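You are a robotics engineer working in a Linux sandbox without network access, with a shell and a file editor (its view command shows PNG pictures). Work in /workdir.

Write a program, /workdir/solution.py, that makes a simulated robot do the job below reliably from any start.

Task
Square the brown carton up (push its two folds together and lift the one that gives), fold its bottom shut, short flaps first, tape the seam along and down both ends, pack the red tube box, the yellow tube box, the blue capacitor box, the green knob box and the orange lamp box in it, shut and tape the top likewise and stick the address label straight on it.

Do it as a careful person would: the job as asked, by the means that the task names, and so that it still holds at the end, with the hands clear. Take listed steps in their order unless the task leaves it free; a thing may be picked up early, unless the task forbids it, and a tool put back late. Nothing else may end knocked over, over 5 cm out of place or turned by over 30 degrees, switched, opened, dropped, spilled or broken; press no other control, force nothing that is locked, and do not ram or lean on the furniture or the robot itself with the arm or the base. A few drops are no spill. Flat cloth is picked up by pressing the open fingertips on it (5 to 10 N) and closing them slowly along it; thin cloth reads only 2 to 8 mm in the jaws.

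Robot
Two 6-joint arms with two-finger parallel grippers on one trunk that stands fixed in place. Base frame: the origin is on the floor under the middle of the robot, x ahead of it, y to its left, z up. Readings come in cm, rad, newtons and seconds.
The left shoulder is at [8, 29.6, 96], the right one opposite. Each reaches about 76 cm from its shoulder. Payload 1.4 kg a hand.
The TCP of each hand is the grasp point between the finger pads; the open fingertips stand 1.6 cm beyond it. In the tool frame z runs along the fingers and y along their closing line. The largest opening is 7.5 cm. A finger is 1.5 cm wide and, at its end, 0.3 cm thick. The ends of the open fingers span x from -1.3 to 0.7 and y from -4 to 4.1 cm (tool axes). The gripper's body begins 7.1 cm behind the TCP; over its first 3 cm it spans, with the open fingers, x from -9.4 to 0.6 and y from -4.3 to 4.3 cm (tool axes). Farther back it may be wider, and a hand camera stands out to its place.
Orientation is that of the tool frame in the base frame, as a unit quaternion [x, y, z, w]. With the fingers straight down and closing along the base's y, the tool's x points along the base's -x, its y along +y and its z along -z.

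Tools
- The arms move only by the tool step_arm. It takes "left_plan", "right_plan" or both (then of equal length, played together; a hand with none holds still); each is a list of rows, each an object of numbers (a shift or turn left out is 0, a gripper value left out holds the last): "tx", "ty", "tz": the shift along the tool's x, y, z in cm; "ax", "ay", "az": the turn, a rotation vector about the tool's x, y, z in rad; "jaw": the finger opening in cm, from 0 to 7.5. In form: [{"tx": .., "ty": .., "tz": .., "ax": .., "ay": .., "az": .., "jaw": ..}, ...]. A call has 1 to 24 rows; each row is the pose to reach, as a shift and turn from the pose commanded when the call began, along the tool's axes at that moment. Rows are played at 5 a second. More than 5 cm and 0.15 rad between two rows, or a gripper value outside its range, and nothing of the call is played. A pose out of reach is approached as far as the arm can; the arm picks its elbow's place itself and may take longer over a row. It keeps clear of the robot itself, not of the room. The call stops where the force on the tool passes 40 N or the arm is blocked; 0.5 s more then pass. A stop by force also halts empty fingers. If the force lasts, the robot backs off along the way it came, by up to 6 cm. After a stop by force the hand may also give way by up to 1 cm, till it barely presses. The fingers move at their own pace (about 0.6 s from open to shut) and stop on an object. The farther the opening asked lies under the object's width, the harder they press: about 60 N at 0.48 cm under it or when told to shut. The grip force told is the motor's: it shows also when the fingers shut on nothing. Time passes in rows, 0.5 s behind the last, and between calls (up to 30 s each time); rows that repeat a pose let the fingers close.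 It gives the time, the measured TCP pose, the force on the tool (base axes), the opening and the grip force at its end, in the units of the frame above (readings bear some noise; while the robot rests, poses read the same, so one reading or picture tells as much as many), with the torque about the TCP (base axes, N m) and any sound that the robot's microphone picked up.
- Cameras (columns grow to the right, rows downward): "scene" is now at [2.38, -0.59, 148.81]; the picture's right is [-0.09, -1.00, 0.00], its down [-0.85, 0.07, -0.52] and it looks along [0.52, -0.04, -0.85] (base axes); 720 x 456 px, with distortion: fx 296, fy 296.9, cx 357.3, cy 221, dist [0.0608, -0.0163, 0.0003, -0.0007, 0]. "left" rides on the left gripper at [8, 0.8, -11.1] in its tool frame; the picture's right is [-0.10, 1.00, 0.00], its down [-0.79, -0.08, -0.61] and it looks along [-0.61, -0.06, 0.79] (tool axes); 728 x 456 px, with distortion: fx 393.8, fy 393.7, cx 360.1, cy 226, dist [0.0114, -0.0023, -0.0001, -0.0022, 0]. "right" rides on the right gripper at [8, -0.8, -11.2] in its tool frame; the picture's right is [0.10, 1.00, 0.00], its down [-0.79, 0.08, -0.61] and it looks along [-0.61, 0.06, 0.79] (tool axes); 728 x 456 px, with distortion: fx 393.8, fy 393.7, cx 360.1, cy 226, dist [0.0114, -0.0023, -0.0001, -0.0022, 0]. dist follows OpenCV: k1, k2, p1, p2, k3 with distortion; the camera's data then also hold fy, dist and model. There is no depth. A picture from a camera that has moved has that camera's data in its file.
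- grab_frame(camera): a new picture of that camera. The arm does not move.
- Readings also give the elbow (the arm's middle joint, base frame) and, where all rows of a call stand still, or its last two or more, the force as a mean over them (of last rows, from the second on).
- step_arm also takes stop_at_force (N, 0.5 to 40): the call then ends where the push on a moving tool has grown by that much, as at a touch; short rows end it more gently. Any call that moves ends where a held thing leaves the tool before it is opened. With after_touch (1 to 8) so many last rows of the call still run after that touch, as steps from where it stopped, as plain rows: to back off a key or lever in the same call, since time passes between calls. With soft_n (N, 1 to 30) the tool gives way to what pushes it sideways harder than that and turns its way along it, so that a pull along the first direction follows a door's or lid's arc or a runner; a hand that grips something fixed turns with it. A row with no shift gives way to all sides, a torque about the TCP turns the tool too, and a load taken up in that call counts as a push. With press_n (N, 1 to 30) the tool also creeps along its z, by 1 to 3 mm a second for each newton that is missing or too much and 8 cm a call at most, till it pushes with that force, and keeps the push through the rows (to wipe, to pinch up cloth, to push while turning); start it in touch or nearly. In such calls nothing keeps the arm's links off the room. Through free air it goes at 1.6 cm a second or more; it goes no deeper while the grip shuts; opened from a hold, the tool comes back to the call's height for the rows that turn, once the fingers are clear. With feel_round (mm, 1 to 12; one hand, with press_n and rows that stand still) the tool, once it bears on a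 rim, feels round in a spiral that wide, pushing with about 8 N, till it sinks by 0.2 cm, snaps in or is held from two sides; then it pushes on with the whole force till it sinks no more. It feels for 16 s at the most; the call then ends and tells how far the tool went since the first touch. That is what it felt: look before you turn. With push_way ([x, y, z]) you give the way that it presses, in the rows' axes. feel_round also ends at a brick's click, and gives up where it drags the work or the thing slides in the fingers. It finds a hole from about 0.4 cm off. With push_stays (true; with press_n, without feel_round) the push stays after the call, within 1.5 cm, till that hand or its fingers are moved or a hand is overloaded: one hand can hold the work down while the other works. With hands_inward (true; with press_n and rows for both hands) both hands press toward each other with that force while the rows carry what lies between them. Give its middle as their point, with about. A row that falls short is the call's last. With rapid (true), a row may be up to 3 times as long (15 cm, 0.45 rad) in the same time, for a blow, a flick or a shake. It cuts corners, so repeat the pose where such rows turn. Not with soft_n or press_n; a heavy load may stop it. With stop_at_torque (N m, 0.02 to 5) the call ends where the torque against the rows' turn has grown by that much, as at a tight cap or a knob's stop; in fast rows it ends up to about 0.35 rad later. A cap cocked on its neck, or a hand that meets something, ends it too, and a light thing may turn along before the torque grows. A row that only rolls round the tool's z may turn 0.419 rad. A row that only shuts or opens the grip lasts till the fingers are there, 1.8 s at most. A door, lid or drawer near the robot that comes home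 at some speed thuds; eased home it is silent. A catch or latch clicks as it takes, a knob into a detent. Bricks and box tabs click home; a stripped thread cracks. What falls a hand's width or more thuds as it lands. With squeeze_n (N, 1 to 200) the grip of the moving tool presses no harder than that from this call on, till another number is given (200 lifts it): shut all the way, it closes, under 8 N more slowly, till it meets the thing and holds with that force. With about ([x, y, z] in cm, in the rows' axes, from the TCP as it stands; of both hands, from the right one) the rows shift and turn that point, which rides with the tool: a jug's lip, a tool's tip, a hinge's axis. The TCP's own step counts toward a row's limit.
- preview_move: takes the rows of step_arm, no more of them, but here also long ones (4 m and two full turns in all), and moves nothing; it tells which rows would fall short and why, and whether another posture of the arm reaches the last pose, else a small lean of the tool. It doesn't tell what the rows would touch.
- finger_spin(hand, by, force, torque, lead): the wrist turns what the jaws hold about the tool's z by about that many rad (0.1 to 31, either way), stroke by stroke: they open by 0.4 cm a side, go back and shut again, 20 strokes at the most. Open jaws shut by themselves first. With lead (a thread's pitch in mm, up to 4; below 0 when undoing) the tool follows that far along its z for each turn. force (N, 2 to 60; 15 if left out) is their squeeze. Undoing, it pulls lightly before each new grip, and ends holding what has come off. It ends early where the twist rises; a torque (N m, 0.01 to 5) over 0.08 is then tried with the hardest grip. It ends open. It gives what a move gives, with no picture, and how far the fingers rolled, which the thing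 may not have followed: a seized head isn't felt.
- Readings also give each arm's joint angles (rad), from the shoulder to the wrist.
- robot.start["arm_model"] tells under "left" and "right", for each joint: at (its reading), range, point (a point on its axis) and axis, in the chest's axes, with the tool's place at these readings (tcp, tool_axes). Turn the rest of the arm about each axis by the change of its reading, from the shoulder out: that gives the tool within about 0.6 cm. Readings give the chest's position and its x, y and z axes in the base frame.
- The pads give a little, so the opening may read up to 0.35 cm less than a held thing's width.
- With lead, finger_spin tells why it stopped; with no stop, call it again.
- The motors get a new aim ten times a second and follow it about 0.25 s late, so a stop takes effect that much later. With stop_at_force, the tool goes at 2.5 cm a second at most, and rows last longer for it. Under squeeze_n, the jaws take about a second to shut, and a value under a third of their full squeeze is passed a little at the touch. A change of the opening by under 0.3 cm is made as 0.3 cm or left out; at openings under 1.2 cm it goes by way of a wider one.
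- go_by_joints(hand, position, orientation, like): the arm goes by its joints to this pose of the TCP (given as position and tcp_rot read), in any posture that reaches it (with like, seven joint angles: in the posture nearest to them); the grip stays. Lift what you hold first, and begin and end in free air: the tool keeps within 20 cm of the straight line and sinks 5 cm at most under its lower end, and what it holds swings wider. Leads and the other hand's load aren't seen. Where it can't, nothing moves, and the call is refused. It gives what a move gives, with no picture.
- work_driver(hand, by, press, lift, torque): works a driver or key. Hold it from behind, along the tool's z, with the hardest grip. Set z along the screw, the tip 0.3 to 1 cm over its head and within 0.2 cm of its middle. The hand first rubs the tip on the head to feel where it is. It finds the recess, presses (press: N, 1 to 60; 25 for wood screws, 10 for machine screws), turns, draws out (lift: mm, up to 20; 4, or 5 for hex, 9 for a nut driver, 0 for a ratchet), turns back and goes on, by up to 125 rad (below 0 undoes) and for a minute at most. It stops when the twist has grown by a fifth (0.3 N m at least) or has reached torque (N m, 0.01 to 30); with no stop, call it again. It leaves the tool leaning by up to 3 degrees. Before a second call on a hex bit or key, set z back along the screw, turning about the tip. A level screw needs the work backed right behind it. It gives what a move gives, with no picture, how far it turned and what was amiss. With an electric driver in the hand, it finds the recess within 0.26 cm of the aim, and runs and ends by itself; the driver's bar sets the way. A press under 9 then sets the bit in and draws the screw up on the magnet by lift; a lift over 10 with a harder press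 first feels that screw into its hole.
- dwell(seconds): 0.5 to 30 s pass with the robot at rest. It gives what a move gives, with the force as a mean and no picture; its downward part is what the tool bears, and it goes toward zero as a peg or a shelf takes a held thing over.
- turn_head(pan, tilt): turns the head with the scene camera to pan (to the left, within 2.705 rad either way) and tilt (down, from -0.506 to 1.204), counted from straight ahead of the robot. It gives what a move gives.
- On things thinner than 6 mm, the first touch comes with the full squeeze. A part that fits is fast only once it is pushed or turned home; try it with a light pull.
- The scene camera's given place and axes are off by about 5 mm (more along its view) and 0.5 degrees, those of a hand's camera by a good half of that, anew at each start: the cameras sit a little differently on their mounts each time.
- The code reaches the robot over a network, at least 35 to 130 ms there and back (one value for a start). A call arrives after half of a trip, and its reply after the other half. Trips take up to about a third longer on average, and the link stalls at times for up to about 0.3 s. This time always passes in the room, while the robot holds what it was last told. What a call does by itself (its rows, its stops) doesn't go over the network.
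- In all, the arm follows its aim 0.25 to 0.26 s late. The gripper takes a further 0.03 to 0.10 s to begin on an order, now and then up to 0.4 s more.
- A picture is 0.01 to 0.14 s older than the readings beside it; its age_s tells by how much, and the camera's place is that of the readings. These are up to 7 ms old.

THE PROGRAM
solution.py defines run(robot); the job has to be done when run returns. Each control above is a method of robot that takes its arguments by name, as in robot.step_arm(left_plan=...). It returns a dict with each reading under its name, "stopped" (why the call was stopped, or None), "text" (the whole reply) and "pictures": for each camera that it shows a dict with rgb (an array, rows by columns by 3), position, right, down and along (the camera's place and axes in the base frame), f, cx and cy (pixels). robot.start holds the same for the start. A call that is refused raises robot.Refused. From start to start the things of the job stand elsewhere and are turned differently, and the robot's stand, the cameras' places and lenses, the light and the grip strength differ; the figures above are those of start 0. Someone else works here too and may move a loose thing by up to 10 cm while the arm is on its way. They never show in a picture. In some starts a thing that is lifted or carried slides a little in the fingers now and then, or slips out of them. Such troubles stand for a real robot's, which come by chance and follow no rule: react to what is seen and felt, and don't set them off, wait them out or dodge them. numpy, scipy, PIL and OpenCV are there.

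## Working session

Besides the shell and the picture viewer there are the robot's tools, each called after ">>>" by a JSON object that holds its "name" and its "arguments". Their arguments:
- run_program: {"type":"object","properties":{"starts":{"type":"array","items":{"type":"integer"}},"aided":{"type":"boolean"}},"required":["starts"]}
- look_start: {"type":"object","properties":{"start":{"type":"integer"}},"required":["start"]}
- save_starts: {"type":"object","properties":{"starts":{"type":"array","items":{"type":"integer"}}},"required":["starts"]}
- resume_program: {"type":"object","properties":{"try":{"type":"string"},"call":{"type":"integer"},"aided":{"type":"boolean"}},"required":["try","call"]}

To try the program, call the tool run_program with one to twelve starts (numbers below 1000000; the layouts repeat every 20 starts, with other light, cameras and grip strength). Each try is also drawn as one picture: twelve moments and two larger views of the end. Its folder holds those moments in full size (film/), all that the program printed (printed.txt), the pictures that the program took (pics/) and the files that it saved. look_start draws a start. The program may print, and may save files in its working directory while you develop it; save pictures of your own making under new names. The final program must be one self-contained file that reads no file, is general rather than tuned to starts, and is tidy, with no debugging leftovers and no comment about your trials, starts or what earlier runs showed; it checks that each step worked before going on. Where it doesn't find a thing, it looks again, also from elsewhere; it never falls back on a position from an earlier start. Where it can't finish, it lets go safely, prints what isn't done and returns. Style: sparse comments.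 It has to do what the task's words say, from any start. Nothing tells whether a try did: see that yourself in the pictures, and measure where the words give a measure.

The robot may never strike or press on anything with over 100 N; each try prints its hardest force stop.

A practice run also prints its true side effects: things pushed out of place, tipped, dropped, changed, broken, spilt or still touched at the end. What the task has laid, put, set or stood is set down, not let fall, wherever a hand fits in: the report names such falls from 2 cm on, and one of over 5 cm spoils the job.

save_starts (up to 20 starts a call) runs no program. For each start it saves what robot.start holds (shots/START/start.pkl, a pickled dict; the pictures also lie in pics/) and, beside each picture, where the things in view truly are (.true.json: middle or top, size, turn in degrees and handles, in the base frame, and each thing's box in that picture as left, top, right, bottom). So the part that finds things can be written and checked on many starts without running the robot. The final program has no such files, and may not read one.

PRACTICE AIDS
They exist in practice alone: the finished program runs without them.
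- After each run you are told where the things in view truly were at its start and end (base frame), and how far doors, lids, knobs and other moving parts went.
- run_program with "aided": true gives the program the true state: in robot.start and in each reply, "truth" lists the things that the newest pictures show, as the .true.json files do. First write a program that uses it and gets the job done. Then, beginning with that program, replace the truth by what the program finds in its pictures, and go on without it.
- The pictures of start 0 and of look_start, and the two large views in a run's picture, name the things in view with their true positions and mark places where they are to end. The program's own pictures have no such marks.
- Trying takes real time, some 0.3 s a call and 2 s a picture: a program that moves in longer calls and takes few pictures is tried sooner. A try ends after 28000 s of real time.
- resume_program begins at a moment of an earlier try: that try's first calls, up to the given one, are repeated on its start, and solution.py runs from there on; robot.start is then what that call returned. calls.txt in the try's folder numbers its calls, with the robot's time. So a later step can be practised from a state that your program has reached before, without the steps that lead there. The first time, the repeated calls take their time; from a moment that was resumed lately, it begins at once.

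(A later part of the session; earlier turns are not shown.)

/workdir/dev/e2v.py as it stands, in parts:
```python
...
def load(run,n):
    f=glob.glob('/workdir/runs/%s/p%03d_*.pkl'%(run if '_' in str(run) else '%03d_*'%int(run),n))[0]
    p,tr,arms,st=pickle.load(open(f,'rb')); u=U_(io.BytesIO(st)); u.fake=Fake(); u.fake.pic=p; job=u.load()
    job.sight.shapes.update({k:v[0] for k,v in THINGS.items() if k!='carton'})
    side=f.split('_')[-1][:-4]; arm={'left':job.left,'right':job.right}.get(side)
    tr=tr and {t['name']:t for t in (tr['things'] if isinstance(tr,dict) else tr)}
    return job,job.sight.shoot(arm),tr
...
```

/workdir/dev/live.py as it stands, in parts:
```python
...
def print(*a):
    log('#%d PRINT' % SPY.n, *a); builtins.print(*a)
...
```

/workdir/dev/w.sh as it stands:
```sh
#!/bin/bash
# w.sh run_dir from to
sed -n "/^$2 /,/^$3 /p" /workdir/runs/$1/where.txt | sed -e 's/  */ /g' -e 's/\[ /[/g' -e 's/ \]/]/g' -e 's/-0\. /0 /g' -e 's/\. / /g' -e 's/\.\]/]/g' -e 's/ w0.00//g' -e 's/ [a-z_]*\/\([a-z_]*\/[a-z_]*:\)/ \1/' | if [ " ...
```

```bash
cd /workdir && cat src/c_sight.py
```

```text
# ---------------------------------------------------------------- things

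LONG, SHORT, FLAP = 12.2, 8.6, 8.5
MIDDLE = {'flat': 74.5, 'lying': 82.7, 'inverted': 87.6, 'upright': 79.4}
FOLDS = 11.8, -28.8
BOXES = {'red': vec(10, 4, 4), 'yellow': vec(10, 4, 4), 'blue': vec(7, 4.5, 3), 'green': vec(7, 5, 3.2), 'orange': vec(6.5, 3.5, 3)}
TABLE_HALF = vec(33.2, 52.3)
HUB_RADIUS, HUB_HEIGHT = 3.55, 2.45


@dataclass(frozen=True)
class Carton:
    """x runs across and y along the seam; flaps counts those that stand up."""
    stance: str
    x: float
    y: float
    yaw: float
    flaps: int = 0

    @property
    def base(self):
        return vec(self.x, self.y, TABLE), rz(self.yaw)

    @property
    def middle(self):
        return vec(self.x, self.y, MIDDLE[self.stance])

    @property
    def frame(self):
        """At the height of the upper hinges."""
        return self.middle + 5.05 * Z, rz(self.yaw)

    @property
    def shape(self):
        top = self.frame[0][2] - TABLE
        if self.stance == 'flat':
            parts = [cuboid([-13.3, 13.3], FOLDS, [0, 1.1])]
        elif self.stance == 'lying':
            parts = [cuboid([-13.5, 13.5], [-LONG, LONG], [0, 2 * SHORT])]
        else:
            parts = [cuboid([-SHORT, SHORT], [-LONG, LONG], [0, top + FLAP * (self.flaps == 4)])]
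            parts += [cuboid([x], [-LONG, LONG], [top - 1, top + FLAP]) for x in (-SHORT, SHORT) if self.flaps == 2]
        return [('brown', part) for part in parts]

    @property
    def block(self):
        return around(self.base, np.vstack([part for _, part in self.shape]))

    def at(self, point, R):
        return compose(self.frame, tip(point, R))

    def push(self, point, R, force):
        return self.at(point, R), rz(self.yaw) @ force

    def toward(self, other, share):
        x, y, yaw = vec(self.x, self.y, self.yaw) * (1 - share) + vec(other.x, other.y, other.yaw) * share
        return replace(self, x=x, y=y, yaw=yaw)

    def near(self, other, cm, degrees):
        return np.hypot(self.x - other.x, self.y - other.y) < cm and abs(self.yaw - other.yaw) < degrees


# Tinted convex parts, height of the origin, widest turn, and the least agreement that counts as seen.
THINGS = {
    'card': ([('pale', np.array([[x, y, z] for x, z in ((0, 0), (15.4, 26.6)) for y in (-21.2, 21.2)]))], 0, 40, 0.3),
    'table': ([('pale', cuboid(*zip(-TABLE_HALF, TABLE_HALF), [0]))], 0, 8, 0.2),
    'gun': ([('tape', cylinder(0, 0, 5.25, [-2.3, HUB_HEIGHT])), ('red', cylinder(0, 0, HUB_RADIUS, [HUB_HEIGHT])),
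             ('red', cuboid([-19, -5.8], [-3.85, -1.75], [-1.3, 1.3]))], 2.9, 180, 0.4),
    'label': ([('bright', cuboid([-5.7, 5.7], [-3.8, 3.8], [0]))], 7.5, 90, 0.45),
    'carton': (Carton('flat', 0, 0, 0).shape, 0, 180, 0.4),
    'paper': ([('brown', cylinder(0, 0, 6.2, [0, 30]))], 0, 0, 0.15),
    **{name: ([(name, cuboid(*zip(-size / 2, size / 2)))], size[2] / 2, 90, 0.35) for name, size in BOXES.items()}}


# ---------------------------------------------------------------- sight

CALIBRATION_POSES = np.array([[0.15, -0.38, 2.71, -0.28, 1.71, -1.86], [0.73, -0.15, 1.56, 1.25, 2.34, -1.25],
                              [0.35, -0.1, 1.6, 1.35, 1.57, 0.2], [-0.38, -0.57, 2.45, 0.78, 0.35, 1.18],
                              [-0.05, 0.26, 1.39, 1.02, 0.67, 1.64], [-0.45, -0.7, 2.21, 1.26, 0.35, 1.28]])
HANGING = vec(0.2, 0.2, 1.65, 1.29, 1.57, 0.2)
TINTS = {'red': (8, 25, 0.45), 'orange': (54, 12, 0.6), 'yellow': (80, 12, 0.65), 'green': (144, 35, 0.35),
         'blue': (243, 45, 0.28), 'brown': (55, 60, 0.22), 'tape': (55, 60, 0.53)}
PLATFORM, RAIL = cuboid([-10, 17.7], [-43.5, 43.5], [82, 86.3]), cuboid([-9.4, 0.6], [-5.3, 5.3], [-6, -10])
JAW = np.vstack([cuboid([-0.9, 0.5], [0, 0.5], [1.75]), cuboid([-8.7, 0.6], [0, 2.4], [-5.5, -7])])


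def soft(x):
    return np.clip(0.5 + x / 2, 0, 1)


def white_of(rgb):
    colours = cv2.blur(rgb, (5, 5)).reshape(-1, 3)
    low, high = np.percentile(colours.min(1), [88, 96])
    return np.median(colours[(colours.min(1) >= low) & (colours.min(1) <= high)], 0)


class Camera:
    def __init__(self, name, arm=None):
        self.name, self.arm = name, arm
        self.skew, self.white = np.zeros(6), None


class View:
    """A picture, whose camera's place follows the calibration."""

    def __init__(self, picture, camera):
        self.rgb, self.camera, self.arm = picture['rgb'], camera, camera.arm
        self.lens = np.array([[picture['f'], 0, picture['cx']], [0, picture['fy'], picture['cy']], [0, 0, 1]])
        self.dist = np.array(picture['dist'], float)
        U, _, V = np.linalg.svd(np.column_stack([picture['right'], picture['down'], picture['along']]))
        self.mount, self.play = (np.array(picture['position']), U @ V), np.zeros(6)
        if self.arm:
            self.q = self.arm.q
            self.mount = compose(inverse(self.arm.chain(self.q)[:2]), self.mount)
        self.clear, self.maps = np.ones(self.rgb.shape[:2], np.uint8), {}
        self.settle()

    def settle(self):
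        self.pose = compose(self.mount, (self.camera.skew[:3], turn(self.camera.skew[3:])))
        if self.arm:
            self.pose = compose(self.arm.pose(self.q + self.play), self.pose)

    def rays(self, pixels):
        """Unit rays in the camera's own axes."""
        flat = cv2.undistortPoints(np.reshape(pixels, (-1, 1, 2)).astype(float), self.lens, self.dist)[:, 0]
        rays = np.c_[flat, np.ones(len(flat))]
        return rays / np.linalg.norm(rays, axis=1, keepdims=True)

    def pixels(self, points):
        x, y, z = np.moveaxis((points - self.pose[0]) @ self.pose[1], -1, 0)
        x, y = np.clip(x / np.maximum(z, 0.1), -5, 5), np.clip(y / np.maximum(z, 0.1), -5, 5)
        k1, k2, p1, p2, k3 = self.dist
        r = np.minimum(x * x + y * y, 2.5)
        gain = 1 + r * (k1 + r * (k2 + r * k3))
        u, v = x * gain + 2 * p1 * x * y + p2 * (r + 2 * x * x), y * gain + 2 * p2 * x * y + p1 * (r + 2 * y * y)
        return np.stack([u, v], -1) * self.lens.diagonal()[:2] + self.lens[:2, 2]

    def cover(self, corners):
        """The pixels that a convex solid covers."""
        mask = np.zeros(self.clear.shape, np.uint8)
        between = np.linspace(corners, corners[:, None], 7).reshape(-1, 3)
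        ahead = between[(between - self.pose[0]) @ self.pose[1][:, 2] > 1]
        if len(ahead):
            cv2.fillConvexPoly(mask, cv2.convexHull(self.pixels(ahead).round().astype(np.int32)), 1)
        return mask

    def without(self, *solids, within=None):
        """The same view, blind to these solids and to all outside another."""
        view = copy.copy(self)
        view.clear = self.clear * (1 if within is None else self.cover(within))
        for corners in solids:
            view.clear *= 1 - self.cover(corners)
        return view

    def map(self, tint):
        """1 where the picture has this tint, 0 where it has not."""
        if tint not in self.maps:
            rgb = cv2.GaussianBlur(self.rgb.astype(np.float32), (0, 0), 0.7)
            r, g, b = np.moveaxis(np.log((rgb + 4) / (self.camera.white + 4)), -1, 0)
            strength, hue = np.hypot(r - g, g - b), np.degrees(np.arctan2(g - b, r - g))
            if tint == 'pale':
                share = soft((0.25 - strength) / 0.1) * soft((g + 1.1) / 0.2)
            elif tint == 'bright':
                share = soft((b + 0.4) / 0.4)
            elif tint == 'lit':
                share = soft(g / 2)
            else:
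                middle, width, least = TINTS[tint]
                share = soft((strength / least - 1) / 0.4) * soft((1 - np.abs(wrap(hue - middle)) / width) / 0.3)
            self.maps[tint] = share
        return self.maps[tint]

    def sample(self, tint, pixels):
        """The tint's share at these pixels, and whether they are in sight."""
        where = np.moveaxis(pixels[..., ::-1], -1, 0)
        return map_coordinates(self.map(tint), where, order=1), map_coordinates(self.clear, where, order=0)

    def outline(self, corners, count=48):
        """Points round a convex solid's silhouette, their outward normals in the picture, and its polygon."""
        pixels = self.pixels(corners).astype(np.float32)
        ring = cv2.convexHull(pixels, returnPoints=False)[:, 0]
        ring = np.r_[ring, ring[0]]
        sides, spans = np.diff(pixels[ring], axis=0), np.diff(corners[ring], axis=0)
        way = np.r_[0, np.linalg.norm(spans, axis=1).cumsum()]
        place = np.interp((np.arange(count) + 0.5) / count * way[-1], way, np.arange(len(ring)))
        k = np.minimum(place.astype(int), len(spans) - 1)
        normals = sides[k, ::-1] * vec(1, -1) / (np.linalg.norm(sides[k], axis=1, keepdims=True) + 1e-6)
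        return corners[ring[k]] + (place - k)[:, None] * spans[k], normals, pixels[ring]

    def agreement(self, shape, pose, shifts=np.zeros((1, 3)), margin=0.5):
        """How well a shape's outlines part their tints from the rest, for each shift of the pose: 1 at best."""
        outlines, contrasts = [(tint, *self.outline(placed(pose, corners))) for tint, corners in shape], []
        for tint, points, normals, own in outlines:
            across = normals * max(1.2, margin * self.lens[0, 0] / np.linalg.norm(points.mean(0) - self.pose[0]))
            free = np.ones(len(points), bool)
            for polygon in (polygon for same, _, _, polygon in outlines if same == tint and polygon is not own):
                free &= [cv2.pointPolygonTest(polygon, pixel, False) < 0 for pixel in (self.pixels(points) + across).tolist()]
            pixels = self.pixels(points[free] + shifts[:, None])
            (inner, outer), seen = self.sample(tint, np.array([pixels - across[free], pixels + across[free]]))
            contrasts.append((inner - outer) * seen.min(0))
        return np.hstack(contrasts).mean(1)

    def fit(self, shape, pose, reach, swing, step=1.2):
        """Shifts a pose in its xy plane by up to reach and turns it by up to swing; gives the best and its agreement."""
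        radius = max(np.linalg.norm(corners[:, :2], axis=1).max() for _, corners in shape)
        while step > 0.04:
            line = np.linspace(-reach, reach, 2 * int(np.ceil(reach / step)) + 1)
            shifts = cuboid(line, line, [0]) @ pose[1].T
            turns = np.linspace(-swing, swing, 2 * int(np.ceil(np.radians(swing) * radius / step)) + 1)
            scores = np.array([self.agreement(shape, (pose[0], pose[1] @ rz(a)), shifts, 0.8 * step) for a in turns])
            k, n = np.unravel_index(scores.argmax(), scores.shape)
            pose = pose[0] + shifts[n], pose[1] @ rz(turns[k])
            reach, swing, step = 1.2 * step, min(swing, np.degrees(1.2 * step / radius)), 0.4 * step
        return pose, self.agreement(shape, pose)[0]

    def features(self):
        grey = cv2.cvtColor(self.rgb, cv2.COLOR_RGB2GRAY)
        keys, marks = cv2.SIFT_create(1500, contrastThreshold=0.015, enable_precise_upscale=True).detectAndCompute(grey, None)
        return self.rays([k.pt for k in keys]), np.sqrt(marks / marks.sum(1, keepdims=True))


def match(views):
    """Rays that two views have in common: the views' numbers and the rays in each."""
    found, rows = [view.features() for view in views], []
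    for i, (rays, marks) in enumerate(found):
        for j, (other_rays, other_marks) in enumerate(found[:i]):
            likeness = marks @ other_marks.T
            second, first = np.sqrt(np.maximum(2 - 2 * np.sort(likeness, 1)[:, -2:].T, 0))
            best = likeness.argmax(1)
            good = np.flatnonzero((first < 0.75 * second) & (likeness.argmax(0)[best] == np.arange(len(best))))
            rows += [np.r_[i, j, rays[k], other_rays[best[k]]] for k in good if np.linalg.norm(rays[k] - other_rays[best[k]]) > 0.03]
    rows = np.array(rows)
    return rows[:, 0].astype(int), rows[:, 1].astype(int), rows[:, 2:5], rows[:, 5:]


def adjust(views, cameras):
    """Finds the joints' offsets and the cameras' skews at which matching rays meet; gives the points where they do."""
    i, j, a, b = match(views)
    unknowns = [(view.play, np.radians([0.1, 0.1, 0.1, 0.22, 0.22, 0.22])) for view in views if view.arm]
    for camera in cameras:
        unknowns.append((camera.skew, np.repeat([0.3, 0.006], 3) * (0.6 if camera.arm else 1)))
        if camera.arm:
            unknowns += [(camera.arm.offset, np.radians([0.3, 0.3, 0.3, 3, 3, 3])), (camera.arm.bias, np.full(3, 0.25))]

    def rays(w):
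        for values, spread in unknowns:
            values[:], w = w[:len(values)] * spread, w[len(values):]
        for arm in (camera.arm for camera in cameras if camera.arm):
            arm.bias += arm.chain(HANGING)[0] - arm.chain(HANGING + arm.offset)[0]
        for view in views:
            view.settle()
        places, frames = map(np.array, zip(*(view.pose for view in views)))
        return places[i], places[j] - places[i], np.einsum('nij,nj->ni', frames[i], a), np.einsum('nij,nj->ni', frames[j], b)

    def misses(w):
        _, base, u, v = rays(w)
        m, n = np.cross(base, u), np.cross(base, v)
        return (m * v).sum(1) / np.sqrt((m * m + n * n).sum(1))
    w, pair = np.zeros(sum(len(values) for values, _ in unknowns)), i * len(views) + j
    for scale in (0.05, 0.03, 0.02, 0.01, 0.005, 0.003, 0.002, 0.0015):
        miss = misses(w)
        slopes = np.column_stack([(misses(w + 1e-3 * e) - miss) / 1e-3 for e in np.eye(len(w))])
        for _ in range(4):
            miss = misses(w)
            weight = 1 / (1 + (miss / scale) ** 2) ** 2
            weight = weight / (1 + np.bincount(pair, weight)[pair] / 30) / min(scale, 0.005) ** 2
            w = w - np.linalg.solve(slopes.T * weight @ slopes + np.eye(len(w)), slopes.T * weight @ miss + w)
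    met = np.abs(misses(w)) < 0.002
    place, base, u, v = rays(w)
    normal = np.cross(u, v)
    square = (normal * normal).sum(1)
    return (place + u * ((np.cross(base, v) * normal).sum(1) / square)[:, None])[met & (square > 0.06)]


class Sight:
    def __init__(self, body):
        self.body = body
        self.cameras = {None: Camera('scene'), **{arm: Camera(arm.side, arm) for arm in body.arms}}
        self.poses, self.shapes = {}, {name: thing[0] for name, thing in THINGS.items()}

    def shoot(self, arm=None):
        """A new view from a hand, or from the head, blind to the robot's own parts."""
        body, camera = self.body, self.cameras[arm]
        view = View(body.robot.grab_frame(camera=camera.name)['pictures'][camera.name], camera)
        if arm:
            fingers = [(JAW + Y * arm.width / 2) * vec(1, s, 1) for s in (-1, 1)]
            return view.without(PLATFORM, *(placed(arm.pose(), part) for part in (RAIL, *fingers)))
        for other in body.arms:
            for centre, radius in zip(*other.balls(other.q)):
                depth = (centre - view.pose[0]) @ view.pose[1][:, 2]
                if depth > 5:
                    cv2.circle(view.clear, view.pixels(centre).astype(int).tolist(), int(1.2 * radius * view.lens[0, 0] / depth), 0, -1)
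        return view.without(PLATFORM)

    def sweep(self):
        """Views from the head, then from the hands on all sides."""
        body = self.body
        yield self.shoot()
        for arm in (arm for arm in body.arms if not arm.busy):
            for q in CALIBRATION_POSES:
                if body.gauge(arm)(q) > 0:
                    body.travel(arm, q, jaw=0)
                    yield self.shoot(arm)
            body.travel(arm, HOME)

    def calibrate(self):
        """Learns how the joints and cameras really stand; gives the views taken for it."""
        views = list(self.sweep())
        for camera in self.cameras.values():
            camera.white = np.median([white_of(view.rgb) for view in views if view.camera is camera], 0)
        adjust(views, self.cameras.values())
        return views

    def measure(self, name, view, reach=None):
        """A thing's pose and its agreement: within reach of where it was, or else anywhere on the table."""
        shape, level, swing, _ = THINGS[name]
        table = self.poses.get('table')
        view = view.without(*(placed(pose, corners) for other, pose in self.poses.items()
                              if other not in (name, 'table', *BOXES) for _, corners in self.shapes[other]),
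                            within=table and placed(table, cuboid(*zip(-TABLE_HALF - 3, TABLE_HALF + 3), [0, 9])))
        if reach:
            pose, step = self.poses[name], 1.2
        else:
            eye, along = view.pose[0], view.pose[1][:, 2]
            ahead = eye + along * (eye[2] - TABLE) / max(-along[2], 0.6)
            pose, reach, step = (vec(*ahead[:2], TABLE + level), rz(0)), 54, 1.4 if name in BOXES else 2
        if name == 'gun':
            pose, reach, step = view.fit(shape[:2], pose, reach, 0)[0], 1.2, 1.2
        return view.fit(shape, pose, reach, swing, step)

    def spot(self, name, views, reach=None):
        """Notes a thing's pose from the first view that shows it; tells whether one did."""
        for view in views:
            pose, score = self.measure(name, view, reach)
            if score > THINGS[name][3]:
                self.poses[name] = pose
                return True
        return False

    def flat_carton(self, views):
        """Tells the carton's ends apart by the slots between its flaps."""
        poses = [self.poses['carton'], compose(self.poses['carton'], (sum(FOLDS) * Y, rz(180)))]
        lines = cuboid(np.r_[-12:-6, 7:13], np.arange(-6, -4, 0.2), [1.1]).reshape(12, -1, 3)
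        light, seen = views[0].sample('lit', views[0].pixels(np.array([placed(pose, lines) for pose in poses])))
        P, R = poses[((light * seen).sum(1) / (seen.sum(1) + 1e-6)).min(1).argmin()]
        return Carton('flat', P[0], P[1], heading(R))

    def carton(self, view, guess, reach=6, swing=25):
        (P, R), score = view.fit(guess.shape, guess.base, reach, swing)
        return replace(guess, x=P[0], y=P[1], yaw=guess.yaw + wrap(heading(R) - guess.yaw)), score

    def gun_grip(self, arm, grip):
        """The grip as it is now, told by the round of the red hub: the gun can only slide and pitch between the pads."""
        view = self.shoot(arm)
        eye, R = compose(compose(grip, inverse(arm.pose())), view.pose)
        red = cv2.morphologyEx(np.uint8(view.map('red') > 0.5), cv2.MORPH_OPEN, np.ones((5, 5)))
        for ring in cv2.findContours(red, cv2.RETR_EXTERNAL, cv2.CHAIN_APPROX_NONE)[0]:
            if len(ring) < 200 or ring[..., 1].min() > 1:
                continue
            rays = view.rays(ring[ring[..., 1] > 2]) @ R.T
            points, good = rays[:, :2] / -rays[:, 2:], np.ones(len(rays), bool)
            for _ in range(3):
                *centre, k = np.linalg.lstsq(np.c_[2 * points, np.ones(len(points))][good], (points[good] ** 2).sum(1), rcond=None)[0]
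                radius = np.sqrt(k + np.dot(centre, centre))
                miss = np.abs(np.linalg.norm(points - centre, axis=1) - radius)
                good = miss < 3 * np.median(miss)
            x, _, z = eye + vec(*centre, -1) * HUB_RADIUS / radius - grip[0]
            rise = HUB_HEIGHT - grip[0][2]
            if np.median(miss) < 0.006 and np.hypot(x + grip[0][0], z - rise) < 3:
                along = np.sqrt(x * x + z * z - rise * rise)
                return vec(-along, *grip[0][1:]), ry(np.degrees(np.arctan2(z, x) - np.arctan2(rise, along))) @ grip[1]
        return grip
```

```bash
cd /workdir && ls runs/064_start3 | head -40; sed -n '/strip/,$p' runs/064_start3/log.txt | cut -c1-200; dev/w.sh 064_start3 275 290; ls runs/055_start10 | head -30; grep -n "def strip" -A25 old/src_ctx5/d_job.py | head -60
```

```text
calls.txt
film
film.png
log.txt
p004_scene.pkl
p008_left.pkl
p011_left.pkl
p013_left.pkl
p016_left.pkl
p019_left.pkl
p022_left.pkl
p028_right.pkl
p031_right.pkl
p033_right.pkl
p036_right.pkl
p039_right.pkl
p042_right.pkl
p048_right.pkl
p069_left.pkl
p076_scene.pkl
p088_left.pkl
p095_scene.pkl
p110_right.pkl
p117_scene.pkl
p130_left.pkl
p137_scene.pkl
p147_scene.pkl
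p160_scene.pkl
p161_scene.pkl
p187_scene.pkl
p188_scene.pkl
p203_scene.pkl
p218_scene.pkl
p230_scene.pkl
p262_scene.pkl
p268_right.pkl
p278_right.pkl
p293_right.pkl
p304_scene.pkl
p305_scene.pkl
#262 t=666 strip
#268   gun right [ 56.4 -43.6  53.5] 0.53 err [-0.  -0.8  0.  -1.5] tilt 0
#278   grip [-7.9 -2.8 -0.4] turn [0.  1.8 0. ] 1.00 err [-0.6 -0.1  0.1] [-12.6  -2.8   0.3] w 2.18
#284 seal/strip/roll:1535 heard: snap
#293   grip [-8.  -2.8 -0.4] turn [ 0.  -1.9  0. ] 1.00 err [-0.4 -0.2  0.2] [-12.7  -2.6  -0.1] w 2.18
#304   carton inverted 0 [37.5 -2.4  2.3] moved [ -2.    0.2 -19.4] 0.20 err [  3.6 -16.9 -14.7] z 87.1 tilt 88 bbf=47 btf=1 bw=92 fbf=53 lbf=89 ltf=1 lw=88 rbf=89 rw=88
#304   carton inverted 0 [37.6 12.7  0.9] moved [ -1.9  15.3 -20.7] 0.26 err [  3.7  -1.8 -16.1] z 87.1 tilt 88 bbf=47 btf=1 bw=92 fbf=53 lbf=89 ltf=1 lw=88 rbf=89 rw=88
#304 PRINT Stopped: the carton is not inverted as it should be
script:1747 | seal:1566 | strip:1558 | look:941
#305 pic scene bbf=47 btf=1 bw=92 fbf=53 lbf=89 ltf=1 lw=88 rbf=89 rw=88
END #305 t=768 real 673
275 695 strip/bring_gun:1540 L [34.2 1.6 92.6] e[-0.1 0 -0.2] f[1 0 14] R [60.1 -39.9 97.4] e[10.8 -17.8 -9.1] f[12 -4 -1] w2.18
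276 700 strip/bring_gun:1540 L [34.1 1.7 92.6] e[-0.1 0 -0.2] f[1 0 14] R [52.9 -25.5 105.4] e[3.6 -3.4 -1] f[8 -1 -1] w2.18
277 702 strip/bring_gun:1540 L [34.1 1.7 92.6] e[-0.1 0 -0.2] f[2 0 13] R [49.2 -22 106.5] e[-0.1 0.1 0] f[7 0 -0] w2.18
278 702 gun_grip/shoot:699 L [34.1 1.7 92.6] e[-0.1 0 -0.2] f[2 0 13] R [49.2 -22 106.5] e[-0.1 0.1 0] f[7 0 -0] w2.18
279 704 seal/strip:1547 L [34.1 1.7 92.6] e[-0.1 0 -0.2] f[1 1 14] R [47.4 -17.5 105.4] e[-0.1 -0.1 0] f[7 1 -1] w2.18
280 705 seal/strip:1548 L [34.1 1.7 92.6] e[-0.1 0 -0.2] f[2 0 14] R [47.7 -17.6 105.2] e[0.2 -0.2 -0.2] f[0 -2 -0] w2.18
281 706 seal/strip:1548 L [34.1 1.7 92.6] e[-0.1 0 -0.2] f[1 1 15] R [47.4 -17.1 105.8] e[0 0.3 0.4] f[7 1 -2] w2.18
282 711 strip/roll:1535 L [34 1.8 92.7] e[-0.3 0.1 -0.2] f[0 3 14] R [47 -15.9 110.3] e[0.1 0.1 0.6] f[3 -7 -10] w2.18
283 714 strip/roll:1535 L [34 1.8 92.7] e[-0.2 0.1 -0.2] f[1 1 13] R [45.9 -13.1 112.7] e[0.4 -0.6 0] f[-4 -5 -8] w2.18
284 719 strip/roll:1535 L [33.4 1.9 92.6] e[-0.9 0.3 -0.2] f[-3 7 15] R [41.2 -7.6 106.7] e[0.8 -7.9 -5.5] f[3 -18 -5] w2.21
285 720 strip/let_go:1453 L [34.2 1.9 93.5] e[-0.1 0.2 0.6] f[-3 6 4] R [40.5 -6 106.8] e[0 -6.4 -5.3] f[-1 -14 -4] w2.21
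286 721 strip/let_go:1454 L [33.5 4.6 97.2] e[0.3 0.2 0.4] f[-1 1 -3] R [40.2 -3.7 106.9] e[-0.3 -4 -5.3] f[-1 -11 -5] w2.21
287 727 strip/rest:844 L [43 19.7 109.6] e[4.6 -10.2 -7.1] f[0 -2 -4] w0.03 R [38.8 0 106.1] e[-1.6 -0.3 -6] f[-2 -5 -6] w2.18
288 730 strip/rest:844 L [38 29.9 117.3] e[-0.4 0.1 0.7] f[0 -2 -6] w0.03 R [38.8 0 106.1] e[-1.6 -0.3 -6.1] f[-2 -5 -6] w2.18
289 734 strip/roll:1535 L [38 30.1 117.4] e[-0.4 0.2 0.8] f[0 -1 -4] w0.03 R [46.4 -14.1 122.6] e[0.2 0.2 -0] f[-5 -1 -12] w2.18
290 740 strip/lay_gun:1489 L [38 30.1 117.4] e[-0.4 0.2 0.8] f[1 -2 -3] w0.03 R [61.7 -24.6 109.2] e[7.5 26.7 26.2] f[-9 1 -9] w2.18
calls.txt
film
film.png
log.txt
p281_scene.pkl
p282_scene.pkl
p283_scene.pkl
p284_scene.pkl
p285_scene.pkl
p286_scene.pkl
p289_right.pkl
p296_right.pkl
p298_right.pkl
p306_scene.pkl
p309_left.pkl
p323_scene.pkl
p327_left.pkl
p346_scene.pkl
p361_scene.pkl
p374_scene.pkl
p375_scene.pkl
p378_left.pkl
p395_scene.pkl
p399_left.pkl
p416_scene.pkl
p419_left.pkl
p438_scene.pkl
p441_right.pkl
p460_scene.pkl
p473_scene.pkl
388:    def strip(self):
389-        """Tape from halfway up the right end, over the edge and past the middle of the seam."""
390-        body, wall = self.body, -LONG - 1.2
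391-        body.travel(self.right, self.gun_at(wall - 5, -4, 0)[0])
392-        self.hold_gun(self.sight.gun_grip(self.grip))
393-        body.move(self.right, self.gun_at(wall - 1.5, -5.5, 5)[0], speed=1)
394-        body.settle(self.right)
395-        on_end = self.roll((wall - 1.5, -5.5, 5, 0, 0), ((wall, -5.5, 5, 0, 0), 4), ((wall, -5.5, 5, 7.5, 0), 6),
396-                           ((wall, -5, 5, 7, 1), 2), ((wall, -1.2, 5, 6.5, 1), 7))
397-        self.roll((wall, -1.2, 5, 6.5, 1), ((wall, -0.8, 5, 1, 0), 4), ((wall, 1.7, 5, 0, 0), 5), ((wall + 2.2, 1.7, 10, 0, 0), 4))
398-        on_top = self.roll((wall + 2.2, 1.7, 10, 0, 0), ((wall + 2.4, 1.2, 12, 0.5, -8.5), 5), ((wall + 4, 1.2, 15, 1.3, -8.5), 3),
399-                           ((1, 1.2, 15, 1.3, -8.5), 14))
400-        self.let_go()
401-        self.body.travel(self.left, HOME)
402-        self.roll((1, 1.2, 15, 1.3, -8.5), ((4, 1.2, 15, 1.3, -8.5), 5), ((4, 1.2, 15, 0, 0), 4), ((4, 4, 10, 0, 0), 3), ((-10, 12, 0, 0, 0), 8))
403-        return on_end and on_top
```

```bash
cd /workdir && ls runs/064_start3/film runs/064_start11/film runs/064_start3/pics | head -80; grep -n -E "^(28[0-9]) " runs/064_start3/calls.txt | cut -c1-250; sed -n '/strip/,$p' runs/064_start11/log.txt | cut -c1-200; dev/w.sh 064_start11 343 354
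```

```text
runs/064_start11/film:
00_0s.png
01_53s.png
02_99s.png
03_183s.png
04_242s.png
05_358s.png
06_441s.png
07_556s.png
08_655s.png
09_748s.png
10_871s.png
11_925s.png

runs/064_start3/film:
00_0s.png
01_39s.png
02_88s.png
03_142s.png
04_204s.png
05_284s.png
06_381s.png
07_483s.png
08_573s.png
09_647s.png
10_740s.png
11_768s.png

runs/064_start3/pics:
000_left.json
000_left.png
000_right.json
000_right.png
000_scene.json
000_scene.png
005_scene.json
005_scene.png
010_left.json
010_left.png
014_left.json
014_left.png
017_left.json
017_left.png
021_left.json
021_left.png
025_left.json
025_left.png
029_left.json
029_left.png
037_right.json
037_right.png
041_right.json
041_right.png
044_right.json
044_right.png
048_right.json
048_right.png
052_right.json
052_right.png
056_right.json
056_right.png
064_right.json
064_right.png
089_left.json
089_left.png
097_scene.json
097_scene.png
111_left.json
111_left.png
118_scene.json
118_scene.png
135_right.json
135_right.png
142_scene.json
142_scene.png
156_left.json
156_left.png
164_scene.json
164_scene.png
175_scene.json
280:280 705.2 s step_arm
281:281 706.2 s step_arm
282:282 710.6 s step_arm
283:283 713.8 s step_arm
284:284 718.8 s step_arm
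285:285 720.1 s step_arm
286:286 721.3 s step_arm
287:287 726.7 s step_arm
288:288 729.9 s step_arm
289:289 734.5 s step_arm
#329 t=870 strip
#335   gun right [ 57.3 -43.4  54.1] 0.52 err [ 0.2 -0.5  0.  -0.9] tilt 0
#345   grip [-7.6 -2.8 -0.4] turn [ 0.  -1.6  0. ] 1.00 err [-0.8 -0.4  0.1] [-12.3  -2.5  -0.1] w 2.18
#351 STOP seal/strip/roll:1535 stopped in row 22 (right hand): the arm was blocked; the commanded pose is now the measured one | [-1.1  0.7  0.4] [ 1.4 -0.3 -0.7]
#351 seal/strip/roll:1535 heard: snap
#351 PRINT Stopped: stopped in row 22 (right hand): the arm was blocked; the commanded pose is now the measured one
script:1747 | seal:1566 | strip:1552 | roll:1535
#352 pic scene bbf=89 fbf=89 ftf=1 lbf=90 ltf=0 lw=88
END #352 t=925 real 754
343 906 strip/bring_gun:1540 L [36.9 2.5 92.6] e[-0.2 0.1 -0.3] f[1 -2 13] R [53.7 -25.5 102.7] e[2 -4.1 -3.8] f[8 -1 -0] w2.18
344 908 strip/bring_gun:1540 L [36.9 2.5 92.6] e[-0.2 0.1 -0.3] f[0 -1 13] R [51.6 -21.3 106.7] e[0 0.1 0.2] f[8 0 -0] w2.18
345 908 gun_grip/shoot:699 L [36.9 2.5 92.6] e[-0.2 0.1 -0.3] f[0 -1 13] R [51.6 -21.3 106.7] e[0 0.1 0.2] f[8 0 -0] w2.18
346 910 seal/strip:1547 L [36.9 2.5 92.6] e[-0.2 0.1 -0.3] f[1 -2 14] R [49.9 -16.6 105.1] e[0.1 0 0.1] f[8 1 -0] w2.18
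347 911 seal/strip:1548 L [36.9 2.5 92.6] e[-0.2 0.1 -0.3] f[2 -2 13] R [50 -16.8 105.1] e[0.1 -0.2 0.1] f[9 0 -2] w2.18
348 912 seal/strip:1548 L [36.9 2.5 92.6] e[-0.2 0.1 -0.3] f[0 -3 14] R [49.7 -16.6 104.9] e[-0.1 0.1 -0.1] f[7 1 -0] w2.18
349 916 strip/roll:1535 L [36.9 2.5 92.6] e[-0.1 0.1 -0.3] f[0 0 14] R [49.4 -15.3 109.3] e[0 0 0] f[4 -6 -10] w2.18
350 919 strip/roll:1535 L [36.9 2.5 92.6] e[-0.2 0.1 -0.3] f[0 -2 13] R [48.4 -12.8 112.1] e[0.4 -1.1 -0.2] f[-5 -6 -8] w2.18
351 925 strip/roll:1535 L [36.7 2.7 93.1] e[-0.3 0.3 0.3] f[-1 1 0] R [43.6 -7.8 105.9] e[0.5 -8.9 -5.9] f[1 0 -1] w2.18
352 925 L [36.7 2.7 93.1] e[0 0 -0] f[-1 1 0] R [43.6 -7.8 105.9] e[0 0 0] f[1 0 -1] w2.18
```

```bash
cd /workdir && cat dev/e34.py | head -60; cat runs/046_start10/log.txt runs/048_start10/log.txt | cut -c1-200 | head -70; tail -20 runs/055_start10/log.txt | cut -c1-200
```

```text
def hand(a, az, be, ro): return rz(a.sign * az) @ ry(-be) @ rz(a.sign * ro) @ DOWN
RO = vec(14.15, -5.05, 0)
gp, gr = vec(-4.2, -1.7, -0.5), ry(-20) @ rz(180) @ DOWN
def gframe(tilt, yaw):
    t = rz(yaw) @ X
    return turn(np.radians(tilt) * np.cross(Z, t)) @ np.column_stack([-Z, -t, np.cross(Z, t)])
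def gpose(c, tilt, yaw):
    Rg = gframe(tilt, yaw)
    return c + Rg @ (gp - RO), Rg @ gr
class Gun:
    def __init__(s, b, O, psi, dx=0):
        s.b, s.R, s.O, s.W, s.yaw, s.PT = b, b.right, O, rz(psi), psi + 90, gr.T @ (RO - gp); s.now = None; s.dx = dx
    def roll(s, pts):
        aims = []; R = s.R
        for y, z, tilt, fy, fz in pts:
            R.load = (s.W @ vec(0, fy, fz), s.PT); aims.append(R.command(R.joints(*gpose(s.O + s.W @ vec(s.dx, y, z), tilt, s.yaw))))
        s.now = pts[-1]
        return s.b.drive({R: aims})
    def to(s, *legs):
        pts = [s.now]
        for c, n in legs: pts += list(np.linspace(pts[-1], c, n + 1)[1:])
        return s.roll(pts[1:])
    def rep(s, tag):
        b = s.b
        if isinstance(b.robot.r, type(None)) or not b.robot.seen and not hasattr(b.robot.r, 'start') or not b.robot.r.start: return
        R = s.R; P, Q = R.pose(); c = s.W.T @ (P + Q @ s.PT - s.O); pic(b, 'scene', tag); g = b.robot.seen.get('red tape gun')
        J = np.array([R.yielding(R.q, s.W[:, i], s.PT) for i in range(3)]).T * STIFFNESS[:, None]
        tau = (R.aim - R.q - DROOP - FRICTION * R.way - R.yielding(R.q, *R.weight)) * STIFFNESS; wt = 1 / (FRICTION * STIFFNESS)
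        F = np.linalg.lstsq(J * wt[:, None], tau * wt, rcond=None)[0]
        t = b.robot.seen; k = t.get('brown carton')
        log('#%d' % b.robot.n, tag, 'roller', c.round(1), 'F', F.round(1), 'f', (s.W.T @ R.force).round(0), 'slip', g and (s.W.T @ (g['centre'] - P + Q @ gr.T @ gp)).round(1), k and (k['centre'], k['yaw']),
            [t[n]['now'] for n in ('brown carton front bottom flap', 'brown carton back bottom flap') if n in t])
    def measure(s):
        global gp, gr
        b = s.b
        if not b.robot.r.start: return
        pic(b, 'right'); g = b.robot.seen['red tape gun']; P, Q = s.R.pose()
        c, h = Q.T @ (g['centre'] - P), Q.T @ (np.array(g['handles'][0]) - P)
        x = unit((c - h) * [1, 0, 1]); Rg = np.column_stack([x, -Y, np.cross(x, -Y)])
        gr = Rg.T; gp = -gr @ c; s.PT = gr.T @ (RO - gp); log('grasp', gp, np.degrees(np.arctan2(x[2], x[0])).round(1))
def run(robot):
    b = begin(robot); L, R = b.arms
    G = Gun(b, vec(41, -3.1, 92.85), 20); G.now = (-19, -4, 0, 0, 0); G.measure()
    G.to(((-15, -5.5, 5, 0, 0), 5)); b.settle(R); G.rep('a1')
    G.to(((-13.4, -5.5, 5, 0, 0), 4), ((-13.4, -5.5, 5, 8, 0), 6)); G.rep('t0')
    G.to(((-13.4, -5, 5, 6, 2), 3), ((-13.4, -1.5, 5, 6, 2), 6)); G.rep('t1')
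    G.to(((-13.4, -0.5, 5, 2, 2), 3), ((-13.2, 1.6, 5, 0, 2), 5)); G.rep('t2')
    G.to(((-11, 1.8, 10, 2, 0), 5)); G.rep('t3')
    G.to(((-10, 1.2, 12, 2, -8), 5)); G.rep('t4')
    G.to(((-5, 1.2, 15, 2, -9), 8)); G.rep('t5')
    G.to(((0, 1.2, 15, 2, -9), 8)); G.rep('t6')
    snap(b, 'mid', truth=b.robot.truth, g=(gp, gr))
grasp [-4.31 -1.74 -0.11] 24.4
#160 a1 roller [  0.  -15.1  -5.5] F [ 0.8  0.1 -1. ] f [ 3. -2. -7.] slip [ 0.1 -0.  -0. ] ([32.8, -6.0, 87.6], -70.0) [90.3, 90.3]
#162 t0 roller [  0.1 -13.   -5.4] F [ 0.7  7.6 -0.9] f [ 6. -9. -2.] slip [ 0.1 -0.5  0.1] ([32.8, -6.0, 87.7], -70.0) [90.3, 90.3]
#163 ['heard: rip']
#164 t1 roller [  1.  -13.1  -1. ] F [-1.6  5.6  2.7] f [ -7.  -7. -10.] slip [ 0.1 -0.4  0.2] ([32.8, -5.9, 87.7], -70.0) [90.3, 90.3]
#166 t2 roller [  1.5 -12.5   2.7] F [-1.1 -0.6  1.6] f [ -6.  -0. -10.] slip [0.2 0.1 0.1] ([32.8, -5.9, 87.7], -70.0) [90.3, 90.3]
#168 t3 roller [ 0.1 -8.9  1.3] F [-0.9  0.2  1.3] f [ -6.  -3. -10.] slip [ 0.2 -0.   0.1] ([32.8, -5.9, 87.7], -70.0) [90.3, 90.3]
#169 ['heard: rip']
#170 t4 roller [-0.  -8.7  0.9] F [ 0.5  1.1 -8.1] f [-0. -2.  7.] slip [ 0.3 -0.1  0.4] ([32.9, -6.0, 87.6], -70.0) [90.3, 90.3]
#171 ['heard: rip']
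#172 t5 roller [ 0.2 -3.7  0.9] F [-0.5  1.3 -7.6] f [-4. -5.  0.] slip [ 0.3 -0.1  0.3] ([32.9, -6.0, 87.6], -70.0) [90.3, 90.3]
#173 ['heard: rip, rip']
#174 t6 roller [0.1 1.3 0.8] F [-0.   1.3 -8.2] f [-4. -6.  0.] slip [ 0.4 -0.1  0.4] ([32.9, -6.0, 87.6], -70.0) [90.3, 90.3]
SNAP mid call 174
#178 t0 roller [0.2 1.4 0.9] F [ 0.1  1.3 -8.3] f [-4. -6.  0.] slip [ 0.3 -0.1  0.3] ([32.9, -6.0, 87.6], -70.0) [90.3, 90.3]
#180 ['heard: rip']
#181 u0 roller [0.2 3.  0.9] F [-0.4  0.9 -6.9] f [-4. -5. -0.] slip [ 0.4 -0.1  0.3] ([32.9, -6.0, 87.6], -70.0) [90.3, 90.3]
#182 ['heard: rip']
#183 u1 roller [0.1 5.  0.9] F [-0.2  0.8 -7.3] f [-4. -6. -1.] slip [ 0.4 -0.1  0.3] ([32.9, -6.0, 87.6], -70.0) [90.3, 90.3]
#184 ['heard: rip']
#185 u2 roller [0.1 6.9 1. ] F [-0.   0.9 -7.5] f [-4. -7. -1.] slip [ 0.4 -0.1  0.2] ([32.9, -6.0, 87.6], -70.0) [90.3, 90.2]
#186 ['heard: rip']
#187 u3 roller [0.1 8.9 1. ] F [-0.   0.9 -7.3] f [-4. -7. -2.] slip [ 0.4 -0.1  0.2] ([32.9, -6.0, 87.6], -70.0) [90.3, 90.2]
#188 ['heard: rip']
#189 u4 roller [ 0.2 11.   1.1] F [-0.3  0.9 -7.3] f [-3. -7. -2.] slip [0.4 0.  0.2] ([32.9, -5.8, 87.8], -70.0) [90.3, 90.2]
SNAP end call 189
#191 u5 roller [ 0.3 14.3  0.7] F [ 0.5 -0.3 -7.7] f [-4. -9. -4.] slip [0.4 0.2 0.1] ([32.0, -4.1, 88.7], -71.0) [90.3, 90.2]
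#193 v0 roller [ 0.  11.9  1. ] F [-0.8 -0.8 -5.9] f [-5. -9. -4.] slip [0.4 0.1 0.2] ([32.7, -5.8, 87.6], -71.0) [90.3, 90.2]
#194 ['heard: rip']
#195 v1 roller [-1.   8.9  1.1] F [-0.  -1.  -5.1] f [-4. -8. -3.] slip [0.4 0.2 0.1] ([32.7, -5.8, 87.6], -71.0) [90.3, 90.2]
#196 ['heard: rip']
#197 v2 roller [-1.7  6.9  1.2] F [ 0.4 -1.  -3.4] f [-3. -5. -2.] slip [0.3 0.5 0. ] ([32.7, -5.8, 87.6], -71.0) [90.3, 90.2]
#199 v3 roller [-1.8  6.3  1.2] F [ 0.4 -1.6 -2.1] f [-2. -3. -3.] slip [ 0.3  0.6 -0. ] ([32.7, -5.8, 87.6], -71.0) [90.3, 90.2]
#201 w0 roller [-0.  14.2  4.3] F [-0.  -0.1  0.4] f [-4. -4. -6.] slip [ 0.3  0.6 -0. ] ([32.7, -5.8, 87.6], -71.0) [90.3, 90.2]
#202 ['heard: snap']
#203 w1 roller [ -0.  -22.7   9.4] F [-0.1  0.5  0.7] f [ -6.   3. -14.] slip [0.2 0.  0.2] ([32.7, -5.8, 87.6], -71.0) [90.3, 90.2]
#205 w2 roller [ -0.  -22.7   9.4] F [-0.1  0.5  0.7] f [ -6.   3. -14.] slip [0.2 0.3 0.3] ([32.7, -5.8, 87.6], -71.0) [90.3, 90.2]
    CARTON ([29.3, -6.5, 79.2], 107.0, 90) btf=1 ftf=0 lbf=90 ltf=58 rtf=66 rw=88
   look upright [37.6 -3.9 74.8] 17.0 expected [39.5 -3.  19. ]
SNAP tshort call 486
    CARTON ([29.3, -6.6, 79.2], 107.0, 90) btf=90 bw=92 ftf=90 ltf=90 rtf=90 rw=88
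SNAP tshut call 513
    gun [51.3, -47.0, 76.9] 68.0 0 True
    gun [51.3, -47.0, 76.9] 68.0 0 True
    grip [-4.03 -1.77  0.13] 14.6 w 2.18
    grip [-4.08 -1.81 -0.55] 14.0 w 2.18
#534 heard: rip, snap, rip, rip
#535 heard: rip
#536 heard: rip, rip, rip, rip
#542 heard: rip, snap
True
#542  R tip [ 43.5 -15.9 114.7] err [0.  0.  0.2] [ 0. -1.  0.] f [ 1.  1. -9.] w 2.18
    CARTON ([29.2, -6.6, 79.2], 107.0, 90) btf=90 ftf=90 ltf=90 rtf=90 rw=88
    grip [-4.31 -1.74 -0.08] 18.6 w 2.18
    CARTON ([29.2, -6.6, 79.2], 107.0, 90) btf=90 ftf=90 ltf=90 lw=88 rtf=90 rw=88
   look upright [37.4 -4.1 79.2] 17.0 expected [37.6 -3.9 17. ]
SNAP ttaped call 557
```

```bash
cd /workdir && cat dev/e2v.py; python3 - <<'E'
import pickle
p,t,_,_=pickle.load(open('runs/064_start3/p304_scene.pkl','rb'))
t=t['things'] if isinstance(t,dict) else t
for x in t: print({k:v for k,v in x.items() if k not in('box',)})
E
ls runs/050_start10 runs/050_start10/pics | tr '\n' ' '
```

```text
"""offline access to pictures saved by the live harness"""
import glob,pickle,sys,io,os
exec(''.join(open(f).read() for f in sorted(glob.glob('/workdir/src/[a-d]_*.py'))))
np.set_printoptions(precision=2, suppress=True, linewidth=170)
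class Fake:
    Refused=RuntimeError
    def grab_frame(s,camera): return {'pictures':{camera:s.pic}}
class U_(pickle.Unpickler):
    def persistent_load(s,k): return s.fake if k=='spy' else globals()[k]
def load(run,n):
    f=glob.glob('/workdir/runs/%s/p%03d_*.pkl'%(run if '_' in str(run) else '%03d_*'%int(run),n))[0]
    p,tr,arms,st=pickle.load(open(f,'rb')); u=U_(io.BytesIO(st)); u.fake=Fake(); u.fake.pic=p; job=u.load()
    job.sight.shapes.update({k:v[0] for k,v in THINGS.items() if k!='carton'})
    side=f.split('_')[-1][:-4]; arm={'left':job.left,'right':job.right}.get(side)
    tr=tr and {t['name']:t for t in (tr['things'] if isinstance(tr,dict) else tr)}
    return job,job.sight.shoot(arm),tr
def bgr(v,shade=True):
    im=np.ascontiguousarray(v.rgb[:,:,::-1]).copy()
    if shade: im[v.clear==0]=im[v.clear==0]*0.7+np.array([60,0,0])
    return im
def draw(im,v,shape,pose,col=(0,255,0)):
    for t,c in shape:
        p,n,_=v.outline(placed(pose,c),160)
        for u in v.pixels(p): cv2.circle(im,tuple(np.int32(u+.5)),1,col,-1)
    return im
def sheet(ims,cols,name='/workdir/tmp/o.png',k=1):
    h,w=max(i.shape[0] for i in ims),max(i.shape[1] for i in ims)
    ims=[np.pad(i if i.ndim==3 else np.repeat(np.uint8(i*255)[...,None],3,2),((0,h-i.shape[0]),(0,w-i.shape[1]),(0,0))) for i in ims]
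    ims+=[ims[0]*0]*(-len(ims)%cols)
    cv2.imwrite(name,cv2.resize(np.vstack([np.hstack(ims[i:i+cols]) for i in range(0,len(ims),cols)]),None,fx=k,fy=k,interpolation=cv2.INTER_AREA if k<1 else cv2.INTER_CUBIC))
def vortho(v,O,A,B,ra,rb,s=30,g=1):
    a=np.arange(ra[0],ra[1],1/s); b=np.arange(rb[1],rb[0],-1/s)
    uv=v.pixels(np.array(O)+a[None,:,None]*np.array(A)+b[:,None,None]*np.array(B)).astype(np.float32)
    im=cv2.remap(np.ascontiguousarray(v.rgb[:,:,::-1]),uv[...,0],uv[...,1],cv2.INTER_CUBIC); im=(255*(im/255.)**0.7).astype(np.uint8)
    for x in range(int(ra[0]),int(ra[1]),g):
        for y in range(int(rb[0]),int(rb[1])+1,g): cv2.circle(im,(int((x-ra[0])*s),int((rb[1]-y)*s)),3 if x%(5*g)==0 and y%(5*g)==0 else 1,(0,0,255) if x==y==0 else (255,255,0),-1)
    return im
def truegun(tr):
    t=tr['red tape gun']; R=rz(t['yaw']); return np.array(t['centre'])+R@vec(3.8,1.05,0),R
{'name': 'brown carton', 'centre': [25.7, 12.0, 87.1], 'size': [24.0, 10.1, 0.4], 'yaw': -73.0, 'tilt': 88, 'foot_top_z': [81.9, 92.3]}
{'name': 'red tube box', 'centre': [52.2, 46.7, 76.0], 'size': [4.0, 10.0, 4.0], 'yaw': -179.0, 'tilt': 0, 'foot_top_z': [74.0, 78.0]}
{'name': 'yellow tube box', 'centre': [54.8, 23.2, 76.0], 'size': [4.0, 10.0, 4.0], 'yaw': 2.0, 'tilt': 0, 'foot_top_z': [74.0, 78.0]}
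{'name': 'blue capacitor box', 'centre': [43.5, 47.9, 75.5], 'size': [4.5, 7.0, 3.0], 'yaw': 1.0, 'tilt': 0, 'foot_top_z': [74.0, 77.0]}
{'name': 'green knob box', 'centre': [34.4, 47.7, 75.6], 'size': [5.0, 7.0, 3.2], 'yaw': 180.0, 'tilt': 0, 'foot_top_z': [74.0, 77.2]}
{'name': 'orange lamp box', 'centre': [35.9, -46.1, 75.5], 'size': [3.5, 6.5, 3.0], 'yaw': 90.0, 'tilt': 0, 'foot_top_z': [74.0, 77.0]}
{'name': 'address label', 'centre': [65.6, 25.6, 81.5], 'size': [7.6, 11.4, 0.0], 'yaw': -108.0, 'tilt': 0, 'foot_top_z': [81.4, 81.6]}
{'name': 'brown carton back bottom flap', 'centre': [39.1, 15.7, 95.7], 'handles': [[37.8, 11.2, 98.0]], 'moves': 'turns', 'axis': [0.3, -0.95, 0.01], 'pivot': [42.3, 16.6, 92.8], 'now': 46.8, 'shut_open': [90.0, 0.0]}
{'name': 'brown carton left bottom flap', 'centre': [31.4, 21.8, 92.1], 'handles': [[34.9, 19.2, 92.3]], 'moves': 'turns', 'axis': [0.96, 0.26, 0.04], 'pivot': [30.3, 26.0, 92.0], 'now': 88.9, 'shut_open': [90.0, 0.0]}
{'name': 'brown carton front bottom flap', 'centre': [28.7, 13.1, 94.9], 'handles': [[30.1, 17.6, 97.0]], 'moves': 'turns', 'axis': [-0.3, 0.95, -0.01], 'pivot': [25.5, 12.0, 92.1], 'now': 53.0, 'shut_open': [90.0, 0.0]}
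{'name': 'brown carton left wall', 'centre': [30.5, 26.0, 87.3], 'moves': 'turns', 'axis': [-0.04, 0.0, 1.0], 'pivot': [38.7, 28.0, 87.6], 'now': 87.7, 'shut_open': [90.0, 0.0]}
{'name': 'brown carton back wall', 'centre': [42.5, 16.6, 87.8], 'moves': 'turns', 'axis': [-0.04, 0.0, 1.0], 'pivot': [45.9, 5.1, 87.9], 'now': 92.3, 'shut_open': [90.0, 0.0]}
{'name': 'brown carton right bottom flap', 'centre': [36.4, 6.9, 92.3], 'handles': [[32.9, 9.5, 92.2]], 'moves': 'turns', 'axis': [-0.96, -0.26, -0.04], 'pivot': [37.5, 2.7, 92.2], 'now': 88.8, 'shut_open': [90.0, 0.0]}
{'name': 'brown carton left top flap', 'centre': [30.9, 25.9, 78.3], 'handles': [[31.0, 25.8, 74.8]], 'moves': 'turns', 'axis': [-0.96, -0.26, -0.04], 'pivot': [30.7, 26.0, 82.6], 'now': 1.0, 'shut_open': [90.0, 0.0]}
{'name': 'brown carton right wall', 'centre': [37.7, 2.7, 87.6], 'moves': 'turns', 'axis': [-0.04, 0.0, 1.0], 'pivot': [29.5, 0.6, 87.2], 'now': 87.7, 'shut_open': [90.0, 0.0]}
{'name': 'brown carton back top flap', 'centre': [42.8, 16.6, 78.4], 'handles': [[42.9, 16.6, 74.9]], 'moves': 'turns', 'axis': [-0.3, 0.95, -0.01], 'pivot': [42.7, 16.6, 82.7], 'now': 0.8, 'shut_open': [90.0, 0.0]}
runs/050_start10: calls.txt film film.png log.txt p235_left.pkl p239_scene.pkl p243_right.pkl p250_right.pkl p254_right.pkl p266_scene.pkl p267_right.pkl p270_right.pkl p280_scene.pkl pics printed.txt snap_gun2.pkl snap_taped.pkl solution.py  runs/050_start10/pics: 289_scene.json 289_scene.png 292_left.json 292_left.png 296_scene.json 296_scene.png 300_right.json 300_right.png 307_right.json 307_right.png 312_right.json 312_right.png 325_scene.json 325_scene.png 326_right.json 326_right.png 329_right.json 329_right.png 339_scene.json 339_scene.png 
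```

View /workdir/runs/064_start11/film/11_925s.png

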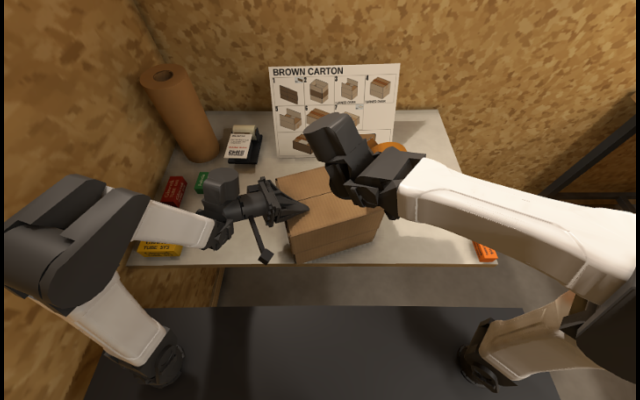

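```bash
cd /workdir && python3 - <<'E'
import cv2,numpy as np
fs=['292_left','296_scene','325_scene','326_right','329_right','339_scene']
ims=[]
for f in fs:
    im=cv2.imread(f'runs/050_start10/pics/{f}.png')
    if 'scene' in f: im=cv2.resize(im[150:340,230:530],None,fx=2.4,fy=2.4,interpolation=cv2.INTER_CUBIC)
    im=cv2.resize(im,(720,456)); ims.append(im)
cv2.imwrite('tmp/o.png',np.vstack([np.hstack(ims[i:i+2]) for i in (0,2,4)]))
E
```

```text
(no output)
```

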